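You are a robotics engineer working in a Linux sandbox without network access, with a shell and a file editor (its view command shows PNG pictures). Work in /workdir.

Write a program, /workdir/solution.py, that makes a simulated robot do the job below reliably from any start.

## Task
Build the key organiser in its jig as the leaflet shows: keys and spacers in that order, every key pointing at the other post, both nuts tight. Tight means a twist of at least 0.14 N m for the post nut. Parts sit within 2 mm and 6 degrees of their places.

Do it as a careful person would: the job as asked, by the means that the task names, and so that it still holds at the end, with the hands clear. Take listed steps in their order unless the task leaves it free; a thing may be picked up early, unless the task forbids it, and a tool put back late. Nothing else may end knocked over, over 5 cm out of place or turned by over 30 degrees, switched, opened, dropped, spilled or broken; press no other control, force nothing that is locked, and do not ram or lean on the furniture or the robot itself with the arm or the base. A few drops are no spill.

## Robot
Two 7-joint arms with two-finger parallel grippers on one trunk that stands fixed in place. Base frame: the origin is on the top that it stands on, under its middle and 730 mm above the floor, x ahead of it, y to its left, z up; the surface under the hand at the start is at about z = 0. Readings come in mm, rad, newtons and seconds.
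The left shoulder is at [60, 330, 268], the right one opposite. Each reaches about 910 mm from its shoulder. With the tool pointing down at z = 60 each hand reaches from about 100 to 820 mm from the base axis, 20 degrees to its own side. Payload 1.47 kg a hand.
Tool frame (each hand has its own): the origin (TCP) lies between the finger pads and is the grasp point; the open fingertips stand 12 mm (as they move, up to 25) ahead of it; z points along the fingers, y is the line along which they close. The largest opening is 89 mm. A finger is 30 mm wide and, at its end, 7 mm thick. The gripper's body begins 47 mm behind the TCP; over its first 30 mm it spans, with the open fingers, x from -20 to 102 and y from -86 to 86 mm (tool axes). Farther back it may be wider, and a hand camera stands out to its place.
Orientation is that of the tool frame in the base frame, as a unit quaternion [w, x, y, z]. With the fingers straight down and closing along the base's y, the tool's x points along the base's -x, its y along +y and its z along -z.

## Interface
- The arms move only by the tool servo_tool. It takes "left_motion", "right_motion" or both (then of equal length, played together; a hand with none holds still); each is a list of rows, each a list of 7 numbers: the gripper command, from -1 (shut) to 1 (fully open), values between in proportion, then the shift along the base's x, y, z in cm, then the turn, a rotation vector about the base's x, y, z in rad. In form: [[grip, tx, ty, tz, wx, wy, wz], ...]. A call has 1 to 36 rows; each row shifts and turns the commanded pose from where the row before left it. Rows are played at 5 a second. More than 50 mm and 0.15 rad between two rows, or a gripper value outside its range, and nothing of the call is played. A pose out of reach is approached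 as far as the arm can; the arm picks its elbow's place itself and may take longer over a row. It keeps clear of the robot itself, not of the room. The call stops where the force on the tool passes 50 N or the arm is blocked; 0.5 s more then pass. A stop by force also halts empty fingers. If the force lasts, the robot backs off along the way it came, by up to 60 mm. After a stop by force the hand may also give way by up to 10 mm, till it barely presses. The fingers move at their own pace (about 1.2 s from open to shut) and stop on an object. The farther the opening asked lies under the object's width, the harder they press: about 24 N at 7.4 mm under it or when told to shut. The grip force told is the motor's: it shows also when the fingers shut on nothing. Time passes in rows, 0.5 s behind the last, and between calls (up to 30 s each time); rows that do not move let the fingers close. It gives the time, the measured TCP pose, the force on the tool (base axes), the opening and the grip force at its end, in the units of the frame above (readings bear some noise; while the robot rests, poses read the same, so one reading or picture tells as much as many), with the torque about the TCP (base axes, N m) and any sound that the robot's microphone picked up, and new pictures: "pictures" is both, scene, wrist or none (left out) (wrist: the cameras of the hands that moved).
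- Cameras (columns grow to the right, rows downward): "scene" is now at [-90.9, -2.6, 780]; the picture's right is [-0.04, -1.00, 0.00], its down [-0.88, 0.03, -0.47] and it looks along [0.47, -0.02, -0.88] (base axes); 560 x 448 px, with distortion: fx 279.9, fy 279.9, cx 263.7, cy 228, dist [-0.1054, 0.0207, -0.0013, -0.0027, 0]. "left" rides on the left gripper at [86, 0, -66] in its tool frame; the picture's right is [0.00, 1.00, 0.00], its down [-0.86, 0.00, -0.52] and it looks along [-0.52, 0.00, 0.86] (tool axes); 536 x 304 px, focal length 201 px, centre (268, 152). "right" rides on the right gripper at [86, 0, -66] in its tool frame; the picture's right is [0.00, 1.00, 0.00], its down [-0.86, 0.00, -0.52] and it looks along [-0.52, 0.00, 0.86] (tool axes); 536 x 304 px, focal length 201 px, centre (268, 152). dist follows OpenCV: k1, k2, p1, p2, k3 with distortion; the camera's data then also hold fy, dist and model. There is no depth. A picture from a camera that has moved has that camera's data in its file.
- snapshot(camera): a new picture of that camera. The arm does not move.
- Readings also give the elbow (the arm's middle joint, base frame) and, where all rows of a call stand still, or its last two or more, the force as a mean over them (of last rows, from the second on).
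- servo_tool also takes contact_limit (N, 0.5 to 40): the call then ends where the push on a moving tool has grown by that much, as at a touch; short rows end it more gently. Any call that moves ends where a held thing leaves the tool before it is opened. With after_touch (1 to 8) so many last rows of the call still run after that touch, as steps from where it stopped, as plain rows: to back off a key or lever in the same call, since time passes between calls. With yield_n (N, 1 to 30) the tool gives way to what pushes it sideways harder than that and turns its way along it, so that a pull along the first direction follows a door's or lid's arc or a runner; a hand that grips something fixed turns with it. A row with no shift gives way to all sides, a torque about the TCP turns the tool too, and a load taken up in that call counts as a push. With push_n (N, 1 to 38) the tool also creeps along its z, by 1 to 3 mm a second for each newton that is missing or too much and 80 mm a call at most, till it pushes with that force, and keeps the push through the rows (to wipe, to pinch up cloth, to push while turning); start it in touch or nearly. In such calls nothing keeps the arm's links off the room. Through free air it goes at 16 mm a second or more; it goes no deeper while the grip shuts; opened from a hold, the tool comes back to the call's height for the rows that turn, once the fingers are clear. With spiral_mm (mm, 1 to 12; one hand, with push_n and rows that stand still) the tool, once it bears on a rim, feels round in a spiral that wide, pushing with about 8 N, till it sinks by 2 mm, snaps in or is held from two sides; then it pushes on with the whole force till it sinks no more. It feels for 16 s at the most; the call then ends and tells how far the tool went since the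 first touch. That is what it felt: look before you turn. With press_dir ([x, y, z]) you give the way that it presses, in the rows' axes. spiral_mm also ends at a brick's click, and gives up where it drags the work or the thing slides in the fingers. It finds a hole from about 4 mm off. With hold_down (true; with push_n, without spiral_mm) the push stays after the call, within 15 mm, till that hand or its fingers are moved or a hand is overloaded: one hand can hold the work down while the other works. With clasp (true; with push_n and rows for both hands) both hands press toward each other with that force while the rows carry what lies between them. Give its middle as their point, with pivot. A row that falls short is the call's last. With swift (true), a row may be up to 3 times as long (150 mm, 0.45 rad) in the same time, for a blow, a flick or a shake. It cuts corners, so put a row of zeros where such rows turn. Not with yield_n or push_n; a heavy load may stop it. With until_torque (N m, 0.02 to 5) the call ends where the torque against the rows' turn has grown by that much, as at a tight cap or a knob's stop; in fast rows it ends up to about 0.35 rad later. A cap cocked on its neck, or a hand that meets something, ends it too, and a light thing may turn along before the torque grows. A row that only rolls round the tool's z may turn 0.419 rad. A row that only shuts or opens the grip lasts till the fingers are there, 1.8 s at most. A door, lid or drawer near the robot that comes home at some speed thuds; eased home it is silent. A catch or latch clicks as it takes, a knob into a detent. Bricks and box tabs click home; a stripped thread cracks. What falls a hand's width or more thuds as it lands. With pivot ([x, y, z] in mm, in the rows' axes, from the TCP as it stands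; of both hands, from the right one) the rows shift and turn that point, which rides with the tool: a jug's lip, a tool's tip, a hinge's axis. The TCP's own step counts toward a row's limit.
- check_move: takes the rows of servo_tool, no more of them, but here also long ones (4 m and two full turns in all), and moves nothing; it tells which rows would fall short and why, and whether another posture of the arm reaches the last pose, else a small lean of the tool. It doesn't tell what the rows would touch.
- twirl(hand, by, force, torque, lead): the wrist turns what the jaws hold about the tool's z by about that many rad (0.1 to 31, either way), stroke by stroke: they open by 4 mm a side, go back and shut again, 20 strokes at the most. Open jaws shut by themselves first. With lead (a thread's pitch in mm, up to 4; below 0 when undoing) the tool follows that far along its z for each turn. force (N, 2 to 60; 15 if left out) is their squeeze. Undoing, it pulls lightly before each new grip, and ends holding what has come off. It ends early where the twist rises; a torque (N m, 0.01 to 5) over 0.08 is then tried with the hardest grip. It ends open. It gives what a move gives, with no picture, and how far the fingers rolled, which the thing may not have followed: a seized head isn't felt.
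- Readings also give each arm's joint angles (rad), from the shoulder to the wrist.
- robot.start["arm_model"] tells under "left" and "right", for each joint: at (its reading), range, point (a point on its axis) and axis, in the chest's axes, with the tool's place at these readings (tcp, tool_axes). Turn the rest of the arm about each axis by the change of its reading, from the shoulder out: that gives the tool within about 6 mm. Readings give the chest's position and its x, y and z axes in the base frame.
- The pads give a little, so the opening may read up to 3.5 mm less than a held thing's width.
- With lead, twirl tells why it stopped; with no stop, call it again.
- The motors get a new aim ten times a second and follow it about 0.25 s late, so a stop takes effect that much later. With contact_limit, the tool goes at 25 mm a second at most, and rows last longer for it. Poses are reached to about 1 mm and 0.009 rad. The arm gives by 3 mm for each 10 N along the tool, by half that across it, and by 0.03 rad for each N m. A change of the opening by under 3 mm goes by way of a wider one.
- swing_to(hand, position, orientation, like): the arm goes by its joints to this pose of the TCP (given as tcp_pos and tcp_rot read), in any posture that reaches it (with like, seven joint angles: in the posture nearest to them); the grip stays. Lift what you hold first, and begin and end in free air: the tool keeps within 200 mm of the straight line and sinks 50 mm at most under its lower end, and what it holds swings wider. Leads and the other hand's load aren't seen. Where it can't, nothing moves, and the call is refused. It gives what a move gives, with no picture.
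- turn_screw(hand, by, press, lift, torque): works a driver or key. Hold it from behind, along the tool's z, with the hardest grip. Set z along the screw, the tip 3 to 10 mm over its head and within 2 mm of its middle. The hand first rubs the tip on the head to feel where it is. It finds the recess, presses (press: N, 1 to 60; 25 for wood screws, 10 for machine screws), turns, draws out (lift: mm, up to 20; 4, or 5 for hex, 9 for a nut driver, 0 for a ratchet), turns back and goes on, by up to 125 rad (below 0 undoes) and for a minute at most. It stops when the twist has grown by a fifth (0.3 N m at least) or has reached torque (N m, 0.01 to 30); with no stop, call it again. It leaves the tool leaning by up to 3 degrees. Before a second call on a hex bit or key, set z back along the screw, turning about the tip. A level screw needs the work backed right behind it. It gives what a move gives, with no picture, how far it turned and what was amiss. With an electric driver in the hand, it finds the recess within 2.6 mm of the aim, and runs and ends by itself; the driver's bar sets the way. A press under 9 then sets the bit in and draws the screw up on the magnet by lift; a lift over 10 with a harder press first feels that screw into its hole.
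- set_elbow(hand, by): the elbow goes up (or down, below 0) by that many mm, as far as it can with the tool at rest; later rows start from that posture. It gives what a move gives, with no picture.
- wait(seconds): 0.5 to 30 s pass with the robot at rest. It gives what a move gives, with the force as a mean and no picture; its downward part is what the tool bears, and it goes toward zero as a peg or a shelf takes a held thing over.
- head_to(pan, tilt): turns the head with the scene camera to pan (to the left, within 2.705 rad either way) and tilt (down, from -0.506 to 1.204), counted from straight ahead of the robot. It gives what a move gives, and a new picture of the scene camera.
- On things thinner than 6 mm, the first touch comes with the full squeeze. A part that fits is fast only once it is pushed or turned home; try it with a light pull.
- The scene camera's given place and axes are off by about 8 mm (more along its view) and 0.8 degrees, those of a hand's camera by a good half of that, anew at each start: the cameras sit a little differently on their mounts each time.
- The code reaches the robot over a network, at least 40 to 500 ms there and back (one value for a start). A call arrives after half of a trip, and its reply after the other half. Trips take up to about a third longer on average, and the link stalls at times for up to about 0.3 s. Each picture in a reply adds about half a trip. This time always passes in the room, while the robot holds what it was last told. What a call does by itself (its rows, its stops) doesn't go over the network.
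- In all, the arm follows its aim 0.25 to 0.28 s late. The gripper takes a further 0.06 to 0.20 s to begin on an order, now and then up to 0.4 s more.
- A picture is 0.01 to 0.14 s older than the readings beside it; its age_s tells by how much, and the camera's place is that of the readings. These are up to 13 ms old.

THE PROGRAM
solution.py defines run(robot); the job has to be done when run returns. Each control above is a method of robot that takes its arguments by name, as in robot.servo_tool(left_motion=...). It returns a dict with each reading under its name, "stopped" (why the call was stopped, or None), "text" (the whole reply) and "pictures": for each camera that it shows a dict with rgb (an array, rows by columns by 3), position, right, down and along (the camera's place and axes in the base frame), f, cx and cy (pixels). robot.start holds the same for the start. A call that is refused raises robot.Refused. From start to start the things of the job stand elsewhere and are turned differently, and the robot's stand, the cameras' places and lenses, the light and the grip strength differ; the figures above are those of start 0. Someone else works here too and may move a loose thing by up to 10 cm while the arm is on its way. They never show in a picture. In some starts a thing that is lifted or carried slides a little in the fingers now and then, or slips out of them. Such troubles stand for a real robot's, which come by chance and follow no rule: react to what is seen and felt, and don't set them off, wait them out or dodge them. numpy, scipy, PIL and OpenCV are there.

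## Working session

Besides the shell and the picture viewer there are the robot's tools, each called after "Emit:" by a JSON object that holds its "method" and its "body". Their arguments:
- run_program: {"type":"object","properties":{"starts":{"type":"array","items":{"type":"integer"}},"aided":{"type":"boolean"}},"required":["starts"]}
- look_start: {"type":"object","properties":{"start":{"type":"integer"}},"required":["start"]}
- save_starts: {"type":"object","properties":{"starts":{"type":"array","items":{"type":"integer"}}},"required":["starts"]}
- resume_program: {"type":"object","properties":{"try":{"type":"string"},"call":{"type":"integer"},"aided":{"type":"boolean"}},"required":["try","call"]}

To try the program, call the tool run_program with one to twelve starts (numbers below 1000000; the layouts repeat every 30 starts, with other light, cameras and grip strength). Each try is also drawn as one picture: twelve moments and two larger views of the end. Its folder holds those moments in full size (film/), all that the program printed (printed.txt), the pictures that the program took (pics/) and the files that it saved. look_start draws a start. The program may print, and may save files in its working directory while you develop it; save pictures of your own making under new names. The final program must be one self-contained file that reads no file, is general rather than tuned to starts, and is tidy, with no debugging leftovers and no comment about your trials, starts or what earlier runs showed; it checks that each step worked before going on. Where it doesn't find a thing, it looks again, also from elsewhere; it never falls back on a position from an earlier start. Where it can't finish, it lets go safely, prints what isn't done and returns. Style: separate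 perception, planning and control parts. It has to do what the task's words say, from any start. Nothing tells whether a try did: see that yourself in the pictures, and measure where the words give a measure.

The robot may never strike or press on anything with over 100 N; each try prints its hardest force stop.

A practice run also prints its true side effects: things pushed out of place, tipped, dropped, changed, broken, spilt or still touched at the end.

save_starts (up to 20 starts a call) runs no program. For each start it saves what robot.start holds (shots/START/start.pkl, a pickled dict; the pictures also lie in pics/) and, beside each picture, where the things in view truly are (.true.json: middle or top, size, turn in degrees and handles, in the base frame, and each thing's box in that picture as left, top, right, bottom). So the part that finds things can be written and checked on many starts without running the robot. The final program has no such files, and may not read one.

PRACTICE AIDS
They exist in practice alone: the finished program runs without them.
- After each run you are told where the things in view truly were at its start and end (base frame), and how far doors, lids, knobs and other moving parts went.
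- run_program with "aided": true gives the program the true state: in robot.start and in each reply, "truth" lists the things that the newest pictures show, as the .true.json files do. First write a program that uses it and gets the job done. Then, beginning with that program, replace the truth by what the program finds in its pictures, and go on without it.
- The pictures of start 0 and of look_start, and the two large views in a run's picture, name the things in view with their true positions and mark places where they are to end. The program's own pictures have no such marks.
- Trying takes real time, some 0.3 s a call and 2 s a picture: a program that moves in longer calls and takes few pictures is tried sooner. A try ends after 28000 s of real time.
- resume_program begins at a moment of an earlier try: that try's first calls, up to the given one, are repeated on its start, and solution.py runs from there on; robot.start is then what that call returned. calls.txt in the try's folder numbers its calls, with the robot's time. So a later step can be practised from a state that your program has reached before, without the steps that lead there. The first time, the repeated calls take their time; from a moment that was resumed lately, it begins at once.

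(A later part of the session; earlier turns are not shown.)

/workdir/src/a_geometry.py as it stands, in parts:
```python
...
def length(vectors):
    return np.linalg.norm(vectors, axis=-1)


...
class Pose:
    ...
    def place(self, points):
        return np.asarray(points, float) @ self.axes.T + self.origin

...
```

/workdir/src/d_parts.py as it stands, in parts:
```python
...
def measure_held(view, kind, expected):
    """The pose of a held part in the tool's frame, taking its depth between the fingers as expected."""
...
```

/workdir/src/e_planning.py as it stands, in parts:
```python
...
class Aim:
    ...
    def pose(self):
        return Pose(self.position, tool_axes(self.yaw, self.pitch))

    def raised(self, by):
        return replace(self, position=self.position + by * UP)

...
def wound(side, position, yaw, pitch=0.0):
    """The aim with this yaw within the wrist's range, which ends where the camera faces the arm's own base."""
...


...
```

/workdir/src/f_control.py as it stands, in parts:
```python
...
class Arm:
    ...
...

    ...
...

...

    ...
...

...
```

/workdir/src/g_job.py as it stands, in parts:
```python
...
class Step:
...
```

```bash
        return sorted((part.pose.yaw, part.pose.yaw + 180), key=lambda yaw: abs(wrap(yaw - 90 * WINDING[side])))
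    return [WINDING[side] * yaw for yaw in (90, 60, 120, 30, 150, 180, 210, 240, 270)]


def flat_grasps(side, room, part):
    """Grips on a key, a spacer or the cover by its rim, with the fingertips just under it."""
    middle = part.pose.origin
    tips = max(middle[2] - part.kind.height / 2 - 0.9, room.floor(middle) + 0.4)
    for spare, yaw in product((12, 6), flat_yaws(side, part)):
        aim = wound(side, at_height(middle, tips + finger_reach(part.kind.width)), yaw)
        if aim and room.clearance(aim, part.kind.width + spare, part) > 0:
            yield Grasp(aim, part.kind.width + spare)


def nut_grasps(side, room, nut):
    """Grips on a nut, the best first: one fit for the post, else those that leave it nearest to upright."""
    middle, cap, tip = nut.pose.origin, nut.pose.axes[:, 2], finger_reach(NUT.width)
    standing = abs(cap[2]) > 0.7
    yaws = [WINDING[side] * yaw for yaw in (90, 60, 120, 30, 150, 0, 180, 210, 240, 270, -30, -60)]
    if cap[2] > 0.7:
        for spare, yaw in product((12, 6), yaws):
            aim = holding(side, vec(0, 0, tip - 2.6), middle, yaw)
            if aim and room.clearance(aim, NUT.width + spare, nut) > 1:
                yield Grasp(aim, NUT.width + spare)
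    options = []
    for pitch, offset in product((-20, -12, 0, 15, 30, 45, 60), (0, -5, 5, -10, 10)):
        for yaw in yaws if standing else (heading(cap), heading(cap) + 180):
            for depth in (5, 4, 3, 2, 1, 0, -1):
                aim = holding(side, vec(offset, 0, tip - depth), middle, yaw, pitch)
                if aim and room.clearance(aim, NUT.width + 9, nut) > 0.5:
                    held = aim.pose.inverse() @ nut.pose
                    if grip_length(held) >= 4:
                        cost, release = best_release(held, pitch, nut.doubtful)
                        options.append((cost + abs(pitch) / 40 + abs(offset) / 8 - grip_length(held) / 4,
                                        Grasp(aim, NUT.width + 9, release)))
                    break
    yield from (grasp for cost, grasp in sorted(options, key=lambda option: option[0]) if np.isfinite(cost))


def grip_length(held):
    """How much of a held nut's height lies between the pads."""
    line = held.place(np.outer(np.linspace(-4.5, 4.5, 19), UP))
    edge = finger_reach(NUT.width) - 2.3 * abs(held.axes[0, 2])
    return 9 * np.mean((np.abs(line[:, 0]) < 14) & (line[:, 2] < edge))


def lowest_points(held, kind, pitch):
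    """The heights of a held part's and of the hand's lowest points, against the TCP's."""
    axes = tool_axes(0, pitch)
    rims = np.concatenate([kind.width / 2 * RING + z * UP for z in (-kind.height / 2, kind.height / 2)])
    return (held.place(rims) @ axes[2]).min(), (hand_points(kind.width) @ axes[2]).min()


def best_release(held, grip_pitch, keep_attitude):
    """The pitch that sets a held nut down nearest to upright and where it will stay, with a cost."""
    options = [(np.inf, None)]
    for pitch in [grip_pitch] if keep_attitude else [grip_pitch, *range(-20, 69, 4)]:
        tilt = angle_between(tool_axes(0, pitch) @ held.axes[:, 2], UP)
        part_low, hand_low = lowest_points(held, NUT, pitch)
        fall = max(part_low - hand_low, 0)
        for rank, (rest, allowed, most_fall) in enumerate(((0, 28, 8), (90, 11, 3.5), (180, 15, 8))):
            if abs(tilt - rest) <= allowed and fall <= most_fall:
                options.append((20 * rank + abs(tilt - rest) / 10 + fall / 2 + max(pitch - 50, 0) / 15, pitch))
    return min(options, key=lambda option: option[0])


def release_aims(side, room, held, kind, pitch):
    """Aims that set a held part down on a free place of the mat."""
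    low = min(lowest_points(held, kind, pitch))
    for spot, winding in product(room.free_spots(side)[:24:3], (80, 50, 110, 280)):
        aim = holding(side, held.origin, spot, outward(side, spot) + WINDING[side] * winding, pitch)
        if aim:
            aim = replace(aim, position=at_height(aim.position, spot[2] - low))
            if room.clearance(aim.raised(1), kind.width + 14) > 0:
                yield aim


def seat_of(room, kind, by_ring, layer):
    """The pose that a part is to end in. A key points at the other post."""
    z = room.jig.origin[2] - POST_LENGTH + LAYER * layer + kind.height / 2
    yaw = room.jig.yaw + (0 if by_ring else 180)
    place = room.jig.origin if kind is COVER else room.post(by_ring)
    return Pose.level(at_height(place - kind.hole * toward(yaw), z), yaw)


def threading_aim(side, room, kind, held, seat):
    """The aim that has a held part's hole at the top of its post, and that hole's mouth in the tool's frame."""
    mouth = held.place((kind.hole, 0, 0)) + kind.height / 2 * UP
    target = at_height(seat.place((kind.hole, 0, 0)), room.jig.origin[2])
    yaw = seat.yaw - heading(tool_axes(0, 0) @ held.axes[:, 0]) if kind.period else room.jig.yaw
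    yaws = [yaw] if kind is KEY else sorted((yaw, yaw + 180), key=lambda yaw: abs(wrap(yaw - 90 * WINDING[side])))
    return next(filter(None, (holding(side, mouth, target, yaw) for yaw in yaws)), None), mouth
E
cat > src/f_control.py <<'E'


# ======================================================================================
# Control
# ======================================================================================

PARKED = {side: Aim(vec(270, 450 * sign, 250), 90.0 * sign) for side, sign in WINDING.items()}
PARKED_JOINTS = [-0.5, -0.6, 0.0, 2.6, 0.0, 1.1, -2.1]
NUT_TORQUE = 0.2


class Slipped(Failure):
    """The part has left the fingers."""


class Arm:
    """One arm with its gripper and its camera. Every move starts from the pose that was last measured."""

    def __init__(self, robot, side):
        self.robot, self.side = robot, side
        self.mount = Mount()
        self.mat = self.jig = self.load = None
        self.grip = 1.0
        self._read(robot.start)

    def _read(self, reply):
        def reading(name):
            return np.array(reply[f"{self.side}_{name}"], float)

        self.reply = reply
        self.pose = Pose(reading("tcp_pos"), Rotation.from_quat(np.roll(reading("tcp_rot"), -1)).as_matrix())
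        self.opening, self.force, self.joints = float(reading("grip_width")), reading("force"), reading("joint angles")

    @property
    def aim(self):
        """The measured pose; the last joint tells how the wrist is wound."""
        about = outward(self.side, self.pose.origin) + WINDING[self.side] * (np.degrees(self.joints[6]) + 180)
        yaw = about + wrap(heading(self.pose.axes[:, 1]) - 90 - about)
        back = -self.pose.axes[:, 2]
        return Aim(self.pose.origin, yaw, float(np.degrees(np.arctan2(back @ toward(yaw), back[2]))))

    def _row(self, shift=(0, 0, 0), rotation=(0, 0, 0)):
        return [self.grip, *(float(mm) / 10 for mm in shift), *map(float, rotation)]

    def _rows(self, aims, step=45.0, turn_step=7.6):
        rows, start, pose = [], self.aim, self.pose
        for goal in aims:
            swing = np.hypot(goal.yaw - start.yaw, goal.pitch - start.pitch)
            swing += np.degrees(Rotation.from_matrix(pose.axes @ start.pose.axes.T).magnitude()) * max(swing / turn_step, 1)
            count = int(max(length(goal.position - start.position) / step, swing / turn_step)) + 1
            if length(goal.position - start.position) < 0.05 and swing < 0.05:
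                continue
            for share in np.arange(1, count + 1) / count:
                following = Aim(*(a + share * (b - a) for a, b in zip((start.position, start.yaw, start.pitch),
                                                                      (goal.position, goal.yaw, goal.pitch)))).pose
                rows.append(self._row(following.origin - pose.origin,
                                      Rotation.from_matrix(following.axes @ pose.axes.T).as_rotvec()))
                pose = following
            start = goal
        return rows or [self._row()]

    def _play(self, rows, pictures=None, **options):
        """Plays rows, and tells whether a touch or anything else stopped them."""
        for first in range(0, len(rows), 36):
            last = {"pictures": pictures} if pictures and first + 36 >= len(rows) else {}
            self._read(self.robot.servo_tool(**{f"{self.side}_motion": rows[first:first + 36]}, **options, **last))
            if self.load and self.opening < self.load.width - 5:
                self.load = None
                raise Slipped(f"a part slipped out of the {self.side} hand")
            if self.reply["stopped"]:
                return True
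        return False

    def _route(self, aim):
        """Up, across and down."""
        here, height = self.aim, max(aim.position[2], TRAVEL_HEIGHT)
        route = [here.lifted()] if here.position[2] < TRAVEL_HEIGHT - 8 else []
        return route + [replace(aim, position=at_height(aim.position, height))] + [aim] * int(height > aim.position[2])

    def can_reach(self, *aims):
        """Whether the arm can travel to the first aim and go straight on through the others."""
        rows = self._rows(self._route(aims[0]) + list(aims[1:]), step=120.0, turn_step=25.0)
        try:
            return "fall short" not in self.robot.check_move(**{f"{self.side}_motion": rows})["text"]
        except self.robot.Refused:
            return False

    def move(self, *aims, look=False):
        """Goes through the aims in free air; with look, returns the camera's view at the end."""
        stopped = self._play(self._rows(aims) + [self._row()] * 2 * look, "wrist" if look else None)
        missed = Rotation.from_matrix(self.pose.axes @ aims[-1].pose.axes.T).magnitude()
        if stopped or length(self.pose.origin - aims[-1].position) > 9 or missed > 0.08:
            raise Failure(f"the {self.side} hand did not arrive ({self.reply['stopped'] or 'out of reach'})")
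        return self._view() if look else None

    def travel(self, aim, look=False):
        return self.move(*self._route(aim), look=look)

    def _view(self):
        return View(self.reply["pictures"][self.side], self.mount, self.pose, self.opening)

    def look(self):
        self._play([self._row()], "wrist")
        return self._view()

    def nudge(self, shift, rotation=(0, 0, 0)):
        self._play([self._row(shift, rotation)])

    def settle(self, aim, tolerance=0.5):
        """Creeps up on an aim, since the joints don't follow the last millimetre of a move."""
        for _ in range(8):
            shift = aim.position - self.pose.origin
            rotation = Rotation.from_matrix(aim.pose.axes @ self.pose.axes.T).as_rotvec()
            if length(shift[:2]) < tolerance and abs(shift[2]) < tolerance + 0.1 and length(rotation) < 0.008:
                return
            if self.force[2] > 3:
                shift[2] = max(shift[2], 0.3)
            self.nudge(0.6 * shift, 0.6 * rotation)

    def lower(self, depth, limit):
        """Goes straight down, slowly, and tells whether it touched something."""
        count = int(max(depth, 0) / 3) + 1
        return self._play([self._row(-depth / count * UP)] * count, contact_limit=limit)

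    def rise(self, look=False):
        return self.move(self.aim.lifted(), look=look)

    def ask_opening(self, opening):
        """Sets the opening that the fingers take during the next move."""
        self.grip = float(np.clip(2 * opening / FULLY_OPEN - 1, -1, 1))

    def open(self, opening):
        self.load = None
        self.ask_opening(opening)
        self._play([self._row()])

    def shut_on(self, kind):
        """Shuts the fingers and tells whether they hold something as wide as this kind of part."""
        self.open(0)
        self.load = kind if -3.0 < self.opening - kind.width < 2.0 else None
        return self.load is not None

    def park(self):
        """Takes the hand out of the other's way, and its elbow back into the usual posture."""
        parked = PARKED[self.side]
        if length(self.pose.origin - parked.position) > 20 or abs(self.aim.yaw - parked.yaw) > 10:
            self.ask_opening(FULLY_OPEN)
            self.travel(parked)
        if max(abs(self.joints[2]), abs(self.joints[4])) > 0.7:
            orientation = np.roll(Rotation.from_matrix(parked.pose.axes).as_quat(), 1)
            try:
                self._read(self.robot.swing_to(hand=self.side, position=parked.position.tolist(),
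                                               orientation=orientation.tolist(), like=PARKED_JOINTS))
            except self.robot.Refused:
                pass

    def find_post(self, aim, mouth, depth):
        """Feels the held part's hole onto the post, whose top it meets at this aim, and sinks it by the depth."""
        target = aim.pose.place(mouth)
        touches = 0
        for _ in range(70):
            hole = self.pose.place(mouth)
            gap = hole[2] - target[2]
            if gap < -depth:
                return True
            sweep = max(touches - 3, 0)
            miss = (target + 0.45 * np.sqrt(sweep) * toward(137.5 * sweep) - hole)[:2]
            if self.force[2] > 2.5:
                touches += 1
                self.nudge((*0.7 * miss, 0.4 if self.force[2] > 6 else 0))
            elif length(miss) > 0.6 and gap > -0.8:
                self.nudge((*0.6 * miss, -0.15))
            else:
                self.nudge((*0.3 * miss, -0.7))
        return False

    def slide_down(self, z):
        """Lowers a part along its post till it or the fingertips bear, and tells how far over z the TCP stays."""
        for _ in range(5):
            self.lower(self.pose.origin[2] - z + 0.5, 6)
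            if self.pose.origin[2] - z < 2.4:
                break
            self.nudge((*np.clip(0.15 * self.force[:2], -1, 1), 0.5))
        return self.pose.origin[2] - z

    def twirl(self, by):
        """Screws down what lies between the fingers, and tells whether the twist rose to the nut's torque."""
        self.load = None
        self._read(self.robot.twirl(hand=self.side, by=by, lead=THREAD_LEAD, torque=NUT_TORQUE))
        self.ask_opening(self.opening)
        return "torque asked" in (self.reply["stopped"] or "")
E
cat > src/g_job.py <<'E'


# ======================================================================================
# The job
# ======================================================================================

# Where to hold a camera when looking for parts, in the mat's frame.
LOOKOUTS = [(-20, 210), (-20, -210), (-130, -190), (50, 240), (50, -260), (-110, 0), (-130, 200), (60, 0),
            (-120, -300), (-190, -80), (0, -400), (0, 400), (-190, 80), (-40, -100), (-40, 100)]
LOOKOUT_HEIGHT = 235.0
KIT = ((KEY, 5), (SPACER, 5), (COVER, 1), (NUT, 2))


@dataclass
class Step:
    """One part of the leaflet: what it is, which post it goes on, and over how many others."""
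    kind: Kind
    colour: str
    by_ring: bool
    layer: int

    def __str__(self):
        name = f"{self.colour} key" if self.colour else self.kind.name
        post = "both posts" if self.kind is COVER else "the post by the ring" if self.by_ring else "the far post"
        return f"{name} on {post} (layer {self.layer + 1})"

    @property
    def sides(self):
        return ("left", "right") if self.kind in (KEY, COVER) else ("right", "left")

    def takes(self, part):
        return part.kind is self.kind and self.colour in (None, part.colour)


def leaflet_steps():
    steps = []
    for layer, (colour, by_ring) in enumerate(LEAFLET):
        steps += [Step(KEY, colour, by_ring, layer), Step(SPACER, None, not by_ring, layer)]
    steps.append(Step(COVER, None, False, len(LEAFLET)))
    return steps + [Step(NUT, None, by_ring, len(LEAFLET) + 1) for by_ring in (True, False)]


class Job:
    def __init__(self, robot):
        self.robot = robot
        self.arms = {side: Arm(robot, side) for side in BASES}
        self.room = None
        self.to_do = leaflet_steps()

    def run(self):
        self.get_ready()
        nuts = [step for step in self.to_do if step.kind is NUT]
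        while self.to_do:
            self.do(self.to_do[0])
            print("done:", self.to_do.pop(0))
        self.to_do = nuts[:1]
        self.tighten(self.use("right"), nuts[0])
        self.to_do = []

    def use(self, side):
        """Makes way for one arm, and sees the room as its camera does."""
        for other in self.arms.values():
            if other.side != side:
                other.park()
        arm = self.arms[side]
        self.room.mat, self.room.jig = arm.mat or self.room.mat, arm.jig or self.room.jig
        return arm

    # ---- getting to know the table

    def get_ready(self):
        mat = find_mat([View(self.robot.start["pictures"]["scene"])], range(-24, 25, 3))
        for arm in self.arms.values():
            arm.park()
        for pan in (0.0, -0.5, 0.5):
            if mat is None:
                mat = find_mat([View(self.robot.head_to(pan=pan, tilt=1.05)["pictures"]["scene"])], range(-90, 90, 3))
        if mat is None:
            raise Failure("the mat was not found")
        self.room = Room(mat)
        for side in self.arms:
            if not any(self.calibrate(self.use(side), extra) for extra in (0, 12, 25)):
                raise Failure(f"the {side} camera did not find the mat's grid and the jig")
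        for lookout in LOOKOUTS[:6]:
            self.survey(lookout)
            if all(sum(part.kind is kind for part in self.room.parts) >= count for kind, count in KIT):
                break
        self.room.rests = [part for part in self.room.parts if part.kind is not NUT]

    def calibrate(self, arm, extra_height):
        """Views the mat with the hand turned in many ways; that gives the camera's mount and the jig's place."""
        side, sign, guess = arm.side, WINDING[arm.side], self.room.mat
        arm.mount.pose = Pose()
        eye = guess.place((0, 180 * sign, LOOKOUT_HEIGHT + extra_height))
        first = arm.travel(holding(side, CAMERA_IN_TOOL, eye, outward(side, eye) + 35 * sign, CAMERA_DOWN), look=True)
        mat = find_mat([first], guess.yaw + np.arange(-4, 5))
        if mat is None:
            return False
        calibration = Calibration(arm.mount, mat)
        calibration.add(first)
        for yaw, pitch in ((0, 0), (45, 31), (90, 0), (135, -12), (180, 0), (225, 28), (270, 0)):
            aim = wound(side, mat.place((0, 0, 85 + extra_height + abs(pitch) / 2)), mat.yaw + sign * yaw, pitch)
            if aim and arm.can_reach(aim):
                calibration.add(arm.move(aim, look=True))
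        if not calibration.finish():
            return False
        arm.mat = calibration.mat
        arm.jig = find_jig(calibration.views[1:], arm.mat)
        return arm.jig is not None

    def survey(self, lookout):
        side = "left" if lookout[1] > 0 else "right"
        arm = self.use(side)
        self.look_down(arm, self.room.mat.place((*lookout, LOOKOUT_HEIGHT)), usual_yaws(side, self.room.mat.place((*lookout, 0))))

    def look_down(self, arm, eye, yaws):
        """Looks straight down from a place with the first yaw in reach, and notes the parts there."""
        for yaw in yaws:
            aim = viewpoint(arm.side, self.room, eye, yaw)
            if aim and arm.can_reach(aim):
                arm.ask_opening(FULLY_OPEN)
                view = arm.travel(aim, look=True)
                self.room.update(view, find_parts(view, self.room))
                return view
        return None

    def locate(self, step, side):
        """Finds a part for the step and measures it closely. Where none is known, it looks all over the table."""
        lookouts = sorted(LOOKOUTS, key=lambda lookout: length(
            (self.room.mat.place((*lookout, 0)) - self.arms[side].pose.origin)[:2]))
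        rejected = []
        while len(rejected) < 8:
            known = [part for part in self.room.parts if step.takes(part)
                     and sum(length((part.pose.origin - place)[:2]) < 12 for place in rejected) < 2]
            if known:
                guess = max(known, key=lambda part: part.score)
                part = self.inspect(self.use(side), step, guess)
                if part:
                    return part
                rejected.append(guess.pose.origin)
            elif lookouts:
                self.survey(lookouts.pop(0))
            else:
                break
        raise Failure("no such part was found")

    def inspect(self, arm, step, guess):
        """Looks at a part from close by and from more than one side."""
        yaws = usual_yaws(arm.side, guess.pose.origin)
        above = self.look_down(arm, guess.pose.origin + 150 * UP,
                               yaws if step.kind is NUT else flat_yaws(arm.side, guess) + yaws)
        near = [part for part in self.room.parts
                if step.takes(part) and length((part.pose.origin - guess.pose.origin)[:2]) < 25]
        if above is None or not near:
            return None
        rough, views, start = max(near, key=lambda part: part.score), [above], arm.aim
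        if step.kind is NUT:
            for shift in ((0, 105, 0), (80, 0, 0), (0, -105, 0)):
                aim = viewpoint(arm.side, self.room, guess.pose.origin + 150 * UP + turn("z", start.yaw) @ shift, start.yaw)
                if aim and arm.can_reach(aim):
                    views.append(arm.travel(aim, look=True))
            part = measure_nut(views, rough, self.room)
        else:
            aim = wound(arm.side, at_height(rough.pose.origin, max(rough.pose.origin[2] + 72, 98)), start.yaw)
            if not (aim and arm.can_reach(aim)):
                return None
            part = measure_flat(views + [arm.move(aim, look=True)], rough)
        return part if part.score > 0.17 else None

    # ---- handling parts

    def do(self, step):
        """Tries a step till it has worked. A try that only readies the part doesn't count as a failure."""
        failures = 0
        for _ in range(16):
            side = step.sides[failures % 3 == 2]
            try:
                if self.attempt(step, side):
                    return
            except Failure as failure:
                failures += 1
                print(f"{step}: {failure}")
                self.let_go(self.arms[side])
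                if failures == 7:
                    break
        raise Failure("it did not work in several tries")

    def attempt(self, step, side):
        part = self.locate(step, side)
        arm = self.use(side)
        grasps = (nut_grasps if step.kind is NUT else flat_grasps)(side, self.room, part)
        grasp = next((grasp for grasp in islice(grasps, 150) if arm.can_reach(grasp.aim)), None)
        if grasp is None:
            raise Failure(f"the {side} hand can't get at it")
        held = self.pick(arm, part, grasp)
        if grasp.release_pitch is not None:
            self.set_down(arm, part, held, grasp.release_pitch)
            return False
        return self.mount(arm, step, part, held)

    def pick(self, arm, part, grasp):
        """Grips a part and lifts it; returns its pose in the tool's frame."""
        arm.ask_opening(grasp.opening)
        above = grasp.aim.raised(16)
        if length((arm.pose.origin - above.position)[:2]) < 8 and abs(arm.aim.yaw - above.yaw) < 20:
            arm.move(replace(above, position=at_height(above.position, arm.pose.origin[2])), above)
        else:
            arm.travel(above)
        arm.settle(above, 1.0)
        if arm.lower(14, 5) and arm.pose.origin[2] > grasp.aim.position[2] + 3:
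            raise Failure("the fingers met something on the way down")
        arm.settle(grasp.aim)
        if not arm.shut_on(part.kind):
            arm.open(grasp.opening)
            raise Failure("the fingers did not get it")
        held = arm.pose.inverse() @ part.pose
        self.room.forget(part)
        arm.nudge(3 * UP)
        arm.move(grasp.aim.lifted())
        return Pose(held.origin * (1, 0, 1), held.axes)

    def set_down(self, arm, part, held, pitch):
        """Lays the held part on a free place of the mat."""
        for aim in release_aims(arm.side, self.room, held, part.kind, pitch):
            if arm.can_reach(aim.raised(1), replace(aim, pitch=-15).raised(12)):
                arm.travel(aim.raised(12))
                arm.lower(14, 3)
                pose = arm.pose @ held
                arm.open(part.kind.width + 14)
                arm.rise()
                self.room.parts.append(replace(part, pose=pose, score=2.0))
                return
        raise Failure("there is no place to set it down")

    def mount(self, arm, step, part, held):
        """Puts the held part on its post, and tells whether it sits there."""
        kind, seat = step.kind, seat_of(self.room, step.kind, step.by_ring, step.layer)
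        aim, _ = threading_aim(arm.side, self.room, kind, held, seat)
        if aim is None:
            self.set_down(arm, part, held, 0)
            return False
        seen, score = measure_held(arm.travel(aim.raised(16), look=True), kind, held)
        if abs(seen.origin[0] - held.origin[0]) > 1.6 or score < 0.1:
            print(f"{step}: it has moved in the fingers")
            self.set_down(arm, part, held, 0)
            return False
        held = Pose((0.7 * held.origin + 0.3 * seen.origin) * (1, 0, 1), seen.axes)
        aim, mouth = threading_aim(arm.side, self.room, kind, held, seat)
        arm.move(aim.raised(5))
        arm.settle(aim.raised(3.5), 0.8)
        if not arm.find_post(aim, mouth, 1.3 if kind is NUT else 2.0):
            arm.move(aim.raised(16))
            self.set_down(arm, part, held, 0)
            raise Failure("its hole did not go over the post")
        if kind is NUT:
            return self.screw_down(arm, step)
        arm.slide_down(seat.origin[2] + held.origin[2])
        arm.open(kind.width + 7)
        view = arm.rise(look=True)
        self.room.stack_height = LAYER * (step.layer + 1)
        height, score = measure_on_post(view, kind, seat)
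        if kind is KEY:
            self.align_key(arm, step, Pose.level(seat.origin, seat.yaw) @ Pose(axes=turn("x", 180 * (held.axes[2, 2] > 0))))
        return True

    def align_key(self, arm, step, seat):
        aim = holding(arm.side, CAMERA_IN_TOOL, seat.place((25, -75, 0)) + 125 * UP - 30 * toward(arm.aim.yaw), arm.aim.yaw)
        view = arm.move(aim.lifted(), look=True)
        turned, score = measure_key_turn(view, seat)

    def screw_down(self, arm, step):
        for _ in range(7):
            if arm.twirl(14):
                break
        arm.open(NUT.width + 12)
        view = arm.rise(look=True)
        self.room.stack_height = LAYER * step.layer + NUT.height
        height, score = measure_on_post(view, NUT, seat_of(self.room, NUT, step.by_ring, step.layer))
        return True

    def tighten(self, arm, step):
        seat = seat_of(self.room, NUT, step.by_ring, step.layer)
        aim = wound(arm.side, seat.origin + (finger_reach(NUT.width) - 2.6) * UP, 90 * WINDING[arm.side])
        arm.ask_opening(NUT.width + 12)
        arm.travel(aim.raised(16))
        arm.lower(14, 5)
        arm.settle(aim)
        arm.twirl(3)
        arm.open(NUT.width + 12)
        arm.rise()

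    def let_go(self, arm):
        """Leaves the hand empty and clear of the work, whatever has gone wrong."""
        try:
            if arm.load:
                kind = arm.load
                arm.rise()
                self.set_down(arm, Part(kind, "", Pose()), Pose((0, 0, 22), POINTING_DOWN), 0)
            arm.rise()
        except Failure as failure:
            print(failure)


def run(robot):
    job = Job(robot)
    try:
        job.run()
    except (Failure, robot.Refused) as failure:
        print("stopped:", failure)
        print("not done:", "; ".join(map(str, job.to_do)))
    for arm in job.arms.values():
        job.let_go(arm)
        arm.park()
E
sed -i 's/^from itertools import product/from itertools import islice, product/' src/a_geometry.py
cat > src/z_debug.py <<'E'


# ---- development only
import pickle, time, traceback
_LOG = open('log.txt', 'w'); _PICS = []; _ROBOT = [None]; _T = [0]
np.set_printoptions(suppress=True, precision=2, linewidth=200)
def dbg(*a):
    _LOG.write('[%6.1f] ' % _T[0] + ' '.join(str(np.round(x, 2)) if isinstance(x, (float, np.floating, np.ndarray)) else str(x) for x in a) + '\n'); _LOG.flush()
_print = print
def print(*a):
    dbg('PRINT', *a)
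    if not str(a[0]).startswith('done'): _print(*a)
_read0 = Arm._read
def _read(self, reply):
    _read0(self, reply); _T[0] = reply.get('time', 0)
    if reply.get('stopped') and 'touch' not in reply['stopped'] and 'contact' not in reply['stopped']: dbg('  STOP', self.side, reply['stopped'][:150], self.pose.origin, self.force)
    for l in reply['text'].split('\n'):
        if 'out of reach' in l or l.startswith('sound'): dbg('  TEXT', l[:200])
Arm._read = _read
_view0 = Arm._view
def _view(self):
    v = _view0(self); v.id = len(_PICS); v.truth = self.reply.get('truth') or []
    d = dict(self.reply['pictures'][self.side]); d.update(side=self.side, tcp=(self.pose.origin, self.pose.axes), opening=self.opening, truth=v.truth, mount=(self.mount.pose.origin, self.mount.pose.axes), t=_T[0], q=self.joints, load=self.load and self.load.name,
        mat=self.mat and (self.mat.origin, self.mat.axes), jig=self.jig and (self.jig.origin, self.jig.axes))
    _PICS.append(d)
    with open('pics.pkl', 'ab') as f: pickle.dump(d, f)
    return v
Arm._view = _view
def _near(v, p, r=25):
    return [(t['name'][:12], t['centre'], t.get('yaw'), t.get('tilt')) for t in sorted(v.truth, key=lambda t: length(np.array(t.get('centre', [0, 0, 0])) - p))[:2] if 'centre' in t and length(np.array(t['centre']) - p) < r]
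def _wrap(name, report, cls=None):
    f = getattr(cls, name) if cls else globals()[name]
    def g(*a, **k):
        t = _T[0]; r = f(*a, **k)
        try: dbg(name, *report(r, *a), '(%.0fs)' % (_T[0] - t))
        except Exception as e: dbg(name, 'dbg error', repr(e))
        return r
    setattr(cls, name, g) if cls else globals().__setitem__(name, g)
_wrap('finish', lambda r, s: (r, s.scatter, s.numbers[:6], s.mat.origin, s.mat.yaw, [len(x[0]) for x in s.sightings]), Calibration)
_wrap('find_jig', lambda r, v, m: (r.origin, r.yaw))
_wrap('find_parts', lambda r, v, room: ('#%d' % v.id, '; '.join(f"{p.name} {np.round(p.pose.origin[:2]).astype(int)} {p.score:.2f}" for p in r)))
_wrap('measure_flat', lambda r, v, p: ('#%d' % v[0].id, r.name, r.pose.origin, r.pose.yaw, 'up', r.pose.axes[2, 2], 'score', r.score, _near(v[-1], r.pose.origin, 15)))
_wrap('measure_nut', lambda r, v, p, room: ('#%d+%d' % (v[0].id, len(v)), r.pose.origin, r.pose.axes[:, 2], 'score', r.score, r.doubtful, hole_darkness(v, r.pose, room), hole_darkness(v, r.pose @ Pose(axes=turn('x', 180)), room), _near(v[-1], r.pose.origin, 15)))
_wrap('measure_held', lambda r, v, k, e: ('#%d' % v.id, k.name, 'expected', e.origin, e.yaw, 'seen', r[0].origin, r[0].yaw, 'score', r[1], 'w', v.opening, 'tool', v.tool.origin, [(n, v.tool.local(c).round(1).tolist(), y, t) for n, c, y, t in _near(v, v.tool.place(e.origin), 18)[:1]]))
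_wrap('measure_on_post', lambda r, v, k, s: ('#%d' % v.id, k.name, 'height', r[0], 'score', r[1], colour_name(v, s.shifted(k.height / 2 * UP)), [(t['name'][:9], t['centre'], t['yaw'], t['tilt']) for t in v.truth if 'centre' in t and length((np.array(t['centre']) - s.origin)[:2]) < 75 and t['centre'][2] > 30 and ('key' in t['name'] and 'organiser' not in t['name'] or abs(t['centre'][2] - s.origin[2]) < 2.5)]))
_wrap('measure_key_turn', lambda r, v, s: ('#%d' % v.id, r[0], 'score', r[1]))
_wrap('find_post', lambda r, a, aim, m, d: (r, a.pose.place(m) - aim.pose.place(m), a.force), Arm)
_wrap('slide_down', lambda r, a, z: (r, a.force), Arm)
_wrap('shut_on', lambda r, a, k: (r, a.opening, a.pose.origin, round(a.aim.yaw), round(a.aim.pitch), a.force), Arm)
_wrap('twirl', lambda r, a, b: (r, a.pose.origin, round(a.aim.yaw), a.reply.get('fingers rolled'), a.reply.get('strokes'), a.opening), Arm)
_wrap('set_down', lambda r, j, a, p, h, pitch: (pitch, h.origin, a.pose.origin, round(a.aim.yaw)), Job)
_wrap('park', lambda r, a: (a.side, a.joints), Arm) if False else None
_run0 = run
def run(robot):
    t = time.time()
    try: _run0(robot)
    except Exception:
        dbg(traceback.format_exc()); _print(traceback.format_exc()[-600:])
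    dbg('END real', time.time() - t)
E
cat > dev/build.sh <<'E'
#!/bin/bash
# build.sh [final | extra.py]
cd /workdir
if [ "$1" = final ]; then cat src/[a-g]_*.py > solution.py; else cat src/[a-g]_*.py src/z_debug.py $1 > solution.py; fi
python -m py_compile solution.py && wc -l solution.py
E
chmod +x dev/build.sh; sed -i "s/def load(parts='abcdef')/def load(parts='abcdefg')/" dev/lib.py
cat >> dev/lib.py <<'E'
def loadrun(S,name):
    d=glob.glob('/workdir/runs/'+name)[0]; out=[]
    with open(glob.glob(d+'/**/pics.pkl',recursive=True)[0],'rb') as f:
        while True:
            try: p=pickle.load(f)
            except Exception: break
            m=S.Mount(); m.pose=S.Pose(*p['mount']); v=S.View(p,m,S.Pose(*p['tcp']),p['opening']); v.p=p; v.truth=p['truth']; v.id=len(out); out.append(v)
    return out
def roomof(S,v):
    r=S.Room(S.Pose(*v.p['mat'])); r.jig=S.Pose(*v.p['jig']); return r
E
cat > /tmp/t7.py <<'E'
import sys,time; sys.path.insert(0,'dev')
from lib import *
from itertools import islice
S=load()
room=S.Room(S.Pose.level((350,46,15),0)); room.jig=S.Pose.level((345,46,69.2),90)
for name,pose,dbt in (('inv table',S.Pose((172,-214,5),S.turn('x',180)),0),('side edge',S.Pose((194,-224,9.75),S.turn('y',-90)),0),('side edge d',S.Pose((194,-224,9.75),S.turn('y',-90)),1),('up edge',S.Pose((189,-200,5)),0),('inv mat',S.Pose((260,-84,20),S.turn('x',180)),0),('side mat',S.Pose((260,-84,24.75),S.turn('z',-30)@S.turn('y',-90)),0)):
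    nut=S.Part(S.NUT,'',pose,1,dbt); t=time.time(); G=list(S.nut_grasps('right',room,nut)); print(name,len(G),round(time.time()-t,1))
    last=None
    for i,g in enumerate(G):
        h=g.aim.pose.inverse()@pose; key=(g.aim.pitch,g.release_pitch)
        if key!=last and i<200 and (i<12 or g.aim.pitch not in seen): print('   ',i,round(g.aim.yaw),g.aim.pitch,g.release_pitch,h.origin,round(S.grip_length(h),1))
        last=key; seen=set(x.aim.pitch for x in G[:i+1])
    g=[g for g in G if g.release_pitch is not None][0]; h=g.aim.pose.inverse()@pose
    print('  release',[(a.position.round().tolist(),round(a.yaw)) for a in islice(S.release_aims('right',room,h,S.NUT,g.release_pitch),3)])
E
python /tmp/t7.py
```

```text
inv table 119 3.7
    0 -90 -12 68 [-5.   0.  25.2] 4.3
    8 -240 0 0 [ 0.   0.  21.2] 8.5
    71 -90 15 15 [-5.   0.  23.2] 5.7
    86 -90 -20 -20 [ 5.   0.  24.2] 4.7
    110 -90 30 30 [-10.    0.   23.2] 5.2
  release [([253.0, -51.0, 39.0], -51), ([224.0, -20.0, 39.0], -221), ([254.0, -30.0, 39.0], -50)]
side edge 0 0.4Traceback (most recent call last):
  File "/tmp/t7.py", line 13, in <module>
    g=[g for g in G if g.release_pitch is not None][0]; h=g.aim.pose.inverse()@pose
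      ~~~~~~~~~~~~~~~~~~~~~~~~~~~~~~~~~~~~~~~~~~~~~^^^
IndexError: list index out of range
```

```bash
cd /workdir; sed -i 's/(0, -5, 5, -10, 10)):/(0, -5, 5, -9, 9, -12.5, 12.5)):/' src/e_planning.py; python /tmp/t7.py; python /tmp/t6.py 2>&1 | grep -v "^   nut" | head -8; dev/build.sh
```

```text
inv table 178 4.3
    0 -90 -12 68 [-5.   0.  25.2] 4.3
    8 0 60 -20 [-12.5   0.   21.2] 6.2
    14 -240 0 0 [ 0.   0.  21.2] 8.5
    91 -90 15 15 [-5.   0.  23.2] 5.7
    128 -90 -20 -20 [ 5.   0.  24.2] 4.7
    152 -90 30 30 [-12.5   0.   22.2] 6.6
    168 -30 45 45 [-12.5   0.   21.2] 6.6
  release [([253.0, -51.0, 39.0], -51), ([224.0, -20.0, 39.0], -221), ([254.0, -30.0, 39.0], -50)]
side edge 8 0.5
    0 0 -12 68 [-12.5   0.   22.2] 6.2
    1 0 0 68 [-12.5   0.   20.2] 5.7
    2 -180 0 0 [12.5  0.  20.2] 5.7
    3 -180 -12 -12 [12.5  0.  20.2] 6.2
    4 0 15 15 [-12.5   0.   20.2] 6.2
    5 -180 -20 -20 [12.5  0.  20.2] 6.2
    6 0 30 30 [-12.5   0.   20.2] 6.2
    7 0 45 45 [-12.5   0.   20.2] 6.6
  release [([250.0, -46.0, 42.0], -51), ([228.0, -24.0, 42.0], -221), ([250.0, -26.0, 42.0], -50)]
side edge d 8 0.5
    0 0 0 0 [-12.5   0.   20.2] 5.7
    2 0 -12 -12 [-12.5   0.   22.2] 6.2
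    4 0 15 15 [-12.5   0.   20.2] 6.2
    5 -180 -20 -20 [12.5  0.  20.2] 6.2
    6 0 30 30 [-12.5   0.   20.2] 6.2
    7 0 45 45 [-12.5   0.   20.2] 6.6
  release [([228.0, -29.0, 45.0], -21), ([228.0, -36.0, 45.0], 9), ([232.0, -24.0, 45.0], -51)]
up edge 12 3.6
    0 0 0 0 [-9.   0.  21.2] 8.1
    4 -180 -12 -12 [ 9.   0.  22.2] 7.1
    5 0 15 15 [-9.   0.  22.2] 6.6
    6 -180 -12 -12 [12.5  0.  21.2] 8.1
    8 0 15 15 [-12.5   0.   21.2] 8.1
    9 -180 -20 -20 [12.5  0.  21.2] 7.6
    11 0 30 30 [-12.5   0.   22.2] 6.6
  release [([232.0, -31.0, 41.0], -21), ([231.0, -35.0, 41.0], 9), ([234.0, -27.0, 41.0], -51)]
inv mat 232 3.9
    0 -90 -12 68 [-5.   0.  25.2] 4.3
    10 0 60 -20 [-12.5   0.   21.2] 6.2
    17 -240 0 0 [ 0.   0.  21.2] 8.5
    116 -90 15 15 [-5.   0.  23.2] 5.7
    170 -60 -20 -20 [ 5.   0.  24.2] 4.7
  release [([253.0, -51.0, 39.0], -51), ([224.0, -20.0, 39.0], -221), ([254.0, -30.0, 39.0], -50)]
side mat 70 1.0
    0 -30 -12 64 [-9.   0.  21.2] 9.0
    1 -30 0 68 [-9.   0.  20.2] 9.0
    2 -210 60 -16 [-5.  -0.  24.2] 4.3
    3 -30 -20 48 [-5.  -0.  23.2] 4.3
    4 -30 -12 52 [-5.  -0.  20.2] 9.0
    5 -30 -12 68 [-12.5  -0.   22.2] 6.2
    6 -210 60 -8 [-9.  -0.  20.2] 8.5
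    7 -30 0 64 [-5.   0.  20.2] 9.0
    8 -30 -20 44 [ 0.  -0.  21.2] 9.0
    9 -210 45 -20 [-5.  -0.  22.2] 6.2
    10 -30 0 68 [-12.5   0.   20.2] 5.7
    11 -210 60 -8 [-12.5  -0.   20.2] 7.1
    18 -210 15 15 [ 0.   0.  20.2] 9.0
    36 -210 30 30 [-5.   0.  20.2] 9.0
  release [([249.0, -46.0, 40.0], -51), ([229.0, -24.0, 40.0], -221), ([250.0, -26.0, 40.0], -50)]
2 left [-4.66  0.17 68.63] 90.0 1.4
    survey 1.5 cover [-96  -2] 89 0.76; green key [-61 298] -87 0.45; white key [  1 247] -90 0.71; yellow key [ 61 198] -90 0.73
    front 1.3 cover [-94  -2] 91 0.77; blue key [-59 197] -87 0.68; white key [  2 248] -90 0.68
2 right [-5.42  0.6  69.56] 90.1 0.7
    survey 1.2 cover [-97   2] 88 0.75; spacer [  -1 -273] 0 0.58; spacer [  -1 -217] 0 0.57; spacer [  59 -246] 0 0.51; spacer [  61 -190] 0 0.52; nut [-187 -199] 0 1.03; nut [-161 -271] 0 0.77
    front 0.8 cover [-95   1] 92 0.79; nut [-192 -199] 0 0.95; nut [-155 -271] 0 0.78
Traceback (most recent call last):
  File "/tmp/t6.py", line 19, in <module>
1534 solution.py
```

```bash
cd /workdir; cat > dev/x_short.py <<'E'

_steps0 = leaflet_steps
def leaflet_steps():
    s = _steps0(); return s[:NFLAT] + s[-2:]
NFLAT = 2
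_mount0 = Job.mount
_DONE = []
def _mount(self, arm, step, part, held):
    if step.kind is not NUT: return _mount0(self, arm, step, part, held)
    aim, _ = threading_aim(arm.side, self.room, NUT, held, seat_of(self.room, NUT, step.by_ring, step.layer))
    measure_held(arm.travel(aim.raised(16), look=True), NUT, held)
    p = self.room.mat.place((100, 40 * len(_DONE), 0)); _DONE.append(p)
    arm.travel(wound(arm.side, p + 40 * UP, -90)); arm.lower(15, 3); arm.open(32); arm.rise()
    return True
Job.mount = _mount
_takes0 = Step.takes
Step.takes = lambda s, part: _takes0(s, part) and all(length((part.pose.origin - p)[:2]) > 20 for p in _DONE)
Job.tighten = lambda *a: None
E
dev/build.sh dev/x_short.py
```

```text
1552 solution.py
```

Emit:
{"method": "run_program", "body": {"starts": [2,25,26], "aided": true}}

```text
start 2: the program ran to its end; ended at 416 s after 272 calls; force stops 0; side effects: none; picture: runs/012_start2/film.png
truly, at the start (base frame, mm): house key middle [410.0, 328.0, 25.0], turned -90.0 degrees; key spacer middle [410.0, -144.0, 25.0], turned -90.0 degrees; house key middle [290.0, 228.0, 25.0], turned -90.0 degrees; key spacer middle [410.0, -199.0, 25.0], turned -90.0 degrees; house key middle [410.0, 228.0, 25.0], turned -90.0 degrees; key spacer middle [410.0, -254.0, 25.0], turned -90.0 degrees; house key middle [290.0, 328.0, 25.0], turned -90.0 degrees; key spacer middle [350.0, -171.0, 25.0], turned -90.0 degrees; house key middle [350.0, 278.0, 25.0], turned -90.0 degrees; key spacer middle [350.0, -226.0, 25.0], turned -90.0 degrees; organiser cover middle [255.0, 46.0, 25.0], turned -90.0 degrees; post nut middle [160.0, -153.0, 5.0], turned -165.0 degrees; post nut middle [194.0, -224.0, 10.0], turned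 90.0 degrees; organiser back middle [345.0, 29.0, 52.0], turned -90.0 degrees; key organiser work board middle [350.0, 46.0, 19.0], turned -90.0 degrees; key organiser leaflet middle [625.0, 8.0, 133.0], turned -89.0 degrees
truly, at the end (base frame, mm): house key middle [345.0, 60.0, 41.0], turned -90.0 degrees; key spacer middle [345.0, 15.0, 41.0], turned -90.0 degrees; house key middle [290.0, 228.0, 25.0], turned -90.0 degrees; key spacer middle [410.0, -199.0, 25.0], turned -90.0 degrees; house key middle [410.0, 228.0, 25.0], turned -90.0 degrees; key spacer middle [410.0, -254.0, 25.0], turned -90.0 degrees; house key middle [290.0, 328.0, 25.0], turned -90.0 degrees; key spacer middle [350.0, -171.0, 25.0], turned -90.0 degrees; house key middle [350.0, 278.0, 25.0], turned -90.0 degrees; key spacer middle [350.0, -226.0, 25.0], turned -90.0 degrees; organiser cover middle [255.0, 46.0, 25.0], turned -90.0 degrees; post nut middle [450.0, 46.0, 20.0], turned -162.0 degrees; post nut middle [449.0, 86.0, 20.0], turned 68.0 degrees
nut on the post by the ring (layer 7): the fingers did not get it
nut on the far post (layer 7): the right hand can't get at it
nut on the far post (layer 7): the right hand can't get at it
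nut on the far post (layer 7): the left hand can't get at it

start 25: the program ran to its end; ended at 342 s after 228 calls; force stops 0; side effects: none; picture: runs/012_start25/film.png
truly, at the start (base frame, mm): house key middle [410.0, 228.0, 25.0], turned -90.0 degrees; key spacer middle [410.0, -244.0, 25.0], turned -90.0 degrees; house key middle [290.0, 128.0, 25.0], turned -90.0 degrees; key spacer middle [410.0, -299.0, 25.0], turned -90.0 degrees; house key middle [410.0, 128.0, 25.0], turned -90.0 degrees; key spacer middle [410.0, -354.0, 25.0], turned -90.0 degrees; house key middle [290.0, 228.0, 25.0], turned -90.0 degrees; key spacer middle [350.0, -271.0, 25.0], turned -90.0 degrees; house key middle [350.0, 178.0, 25.0], turned -90.0 degrees; key spacer middle [350.0, -326.0, 25.0], turned -90.0 degrees; organiser cover middle [255.0, -54.0, 25.0], turned -90.0 degrees; post nut middle [236.0, -250.0, 20.0], turned -66.0 degrees; post nut middle [167.0, -292.0, 5.0], turned 67.0 degrees; organiser back middle [345.0, -71.0, 52.0], turned -90.0 degrees; key organiser work board middle [350.0, -54.0, 19.0], turned -90.0 degrees; key organiser leaflet middle [631.0, -80.0, 133.0], turned -92.0 degrees
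truly, at the end (base frame, mm): house key middle [345.0, -40.0, 41.0], turned -89.0 degrees; key spacer middle [344.0, -86.0, 41.0], turned -90.0 degrees; house key middle [290.0, 128.0, 25.0], turned -90.0 degrees; key spacer middle [410.0, -299.0, 25.0], turned -90.0 degrees; house key middle [410.0, 128.0, 25.0], turned -90.0 degrees; key spacer middle [410.0, -354.0, 25.0], turned -90.0 degrees; house key middle [290.0, 228.0, 25.0], turned -90.0 degrees; key spacer middle [350.0, -271.0, 25.0], turned -90.0 degrees; house key middle [350.0, 178.0, 25.0], turned -90.0 degrees; key spacer middle [350.0, -326.0, 25.0], turned -90.0 degrees; organiser cover middle [255.0, -54.0, 25.0], turned -90.0 degrees; post nut middle [449.0, -53.0, 20.0], turned -65.0 degrees; post nut middle [449.0, -13.0, 20.0], turned -75.0 degrees; label feeder middle [246.0, 761.0, 38.0], turned -90.0 degrees; key fob box middle [30.0, 724.0, 11.0], turned 1.0 degrees; organiser back middle [345.0, -71.0, 52.0], turned -90.0 degrees
nut on the far post (layer 7): the right hand did not arrive (stopped in row 10 (right hand): the arm was blocked (arm near the robot's body); the commanded pose is now the measured one)

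start 26: the program ran to its end; ended at 283 s after 253 calls; force stops 0; side effects: none; picture: runs/012_start26/film.png
truly, at the start (base frame, mm): house key middle [410.0, 178.0, 25.0], turned -90.0 degrees; key spacer middle [410.0, -294.0, 25.0], turned -90.0 degrees; house key middle [290.0, 78.0, 25.0], turned -90.0 degrees; key spacer middle [410.0, -349.0, 25.0], turned -90.0 degrees; house key middle [410.0, 78.0, 25.0], turned -90.0 degrees; key spacer middle [410.0, -404.0, 25.0], turned -90.0 degrees; house key middle [290.0, 178.0, 25.0], turned -90.0 degrees; key spacer middle [350.0, -321.0, 25.0], turned -90.0 degrees; house key middle [350.0, 128.0, 25.0], turned -90.0 degrees; key spacer middle [350.0, -376.0, 25.0], turned -90.0 degrees; organiser cover middle [255.0, -104.0, 25.0], turned -90.0 degrees; post nut middle [213.0, -294.0, 20.0], turned 12.0 degrees; key organiser leaflet middle [633.0, -139.0, 133.0], turned -88.0 degrees; organiser back middle [345.0, -121.0, 52.0], turned -90.0 degrees; key organiser work board middle [350.0, -104.0, 19.0], turned -90.0 degrees
truly, at the end (base frame, mm): house key middle [346.0, -90.0, 41.0], turned -89.0 degrees; key spacer middle [410.0, -294.0, 25.0], turned -90.0 degrees; house key middle [290.0, 78.0, 25.0], turned -90.0 degrees; key spacer middle [345.0, -136.0, 41.0], turned -90.0 degrees; house key middle [410.0, 78.0, 25.0], turned -90.0 degrees; key spacer middle [410.0, -404.0, 25.0], turned -90.0 degrees; house key middle [290.0, 178.0, 25.0], turned -90.0 degrees; key spacer middle [350.0, -321.0, 25.0], turned -90.0 degrees; house key middle [350.0, 128.0, 25.0], turned -90.0 degrees; key spacer middle [350.0, -376.0, 25.0], turned -90.0 degrees; organiser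 cover middle [255.0, -104.0, 25.0], turned -90.0 degrees; post nut middle [451.0, -63.0, 20.0], turned 87.0 degrees; post nut middle [451.0, -103.0, 20.0], turned -11.0 degrees; label feeder middle [246.0, 711.0, 38.0], turned -90.0 degrees; organiser back middle [345.0, -121.0, 52.0], turned -90.0 degrees; key organiser work board middle [350.0, -104.0, 19.0], turned -90.0 degrees
spacer on the post by the ring (layer 1): the left hand did not arrive (out of reach)
```

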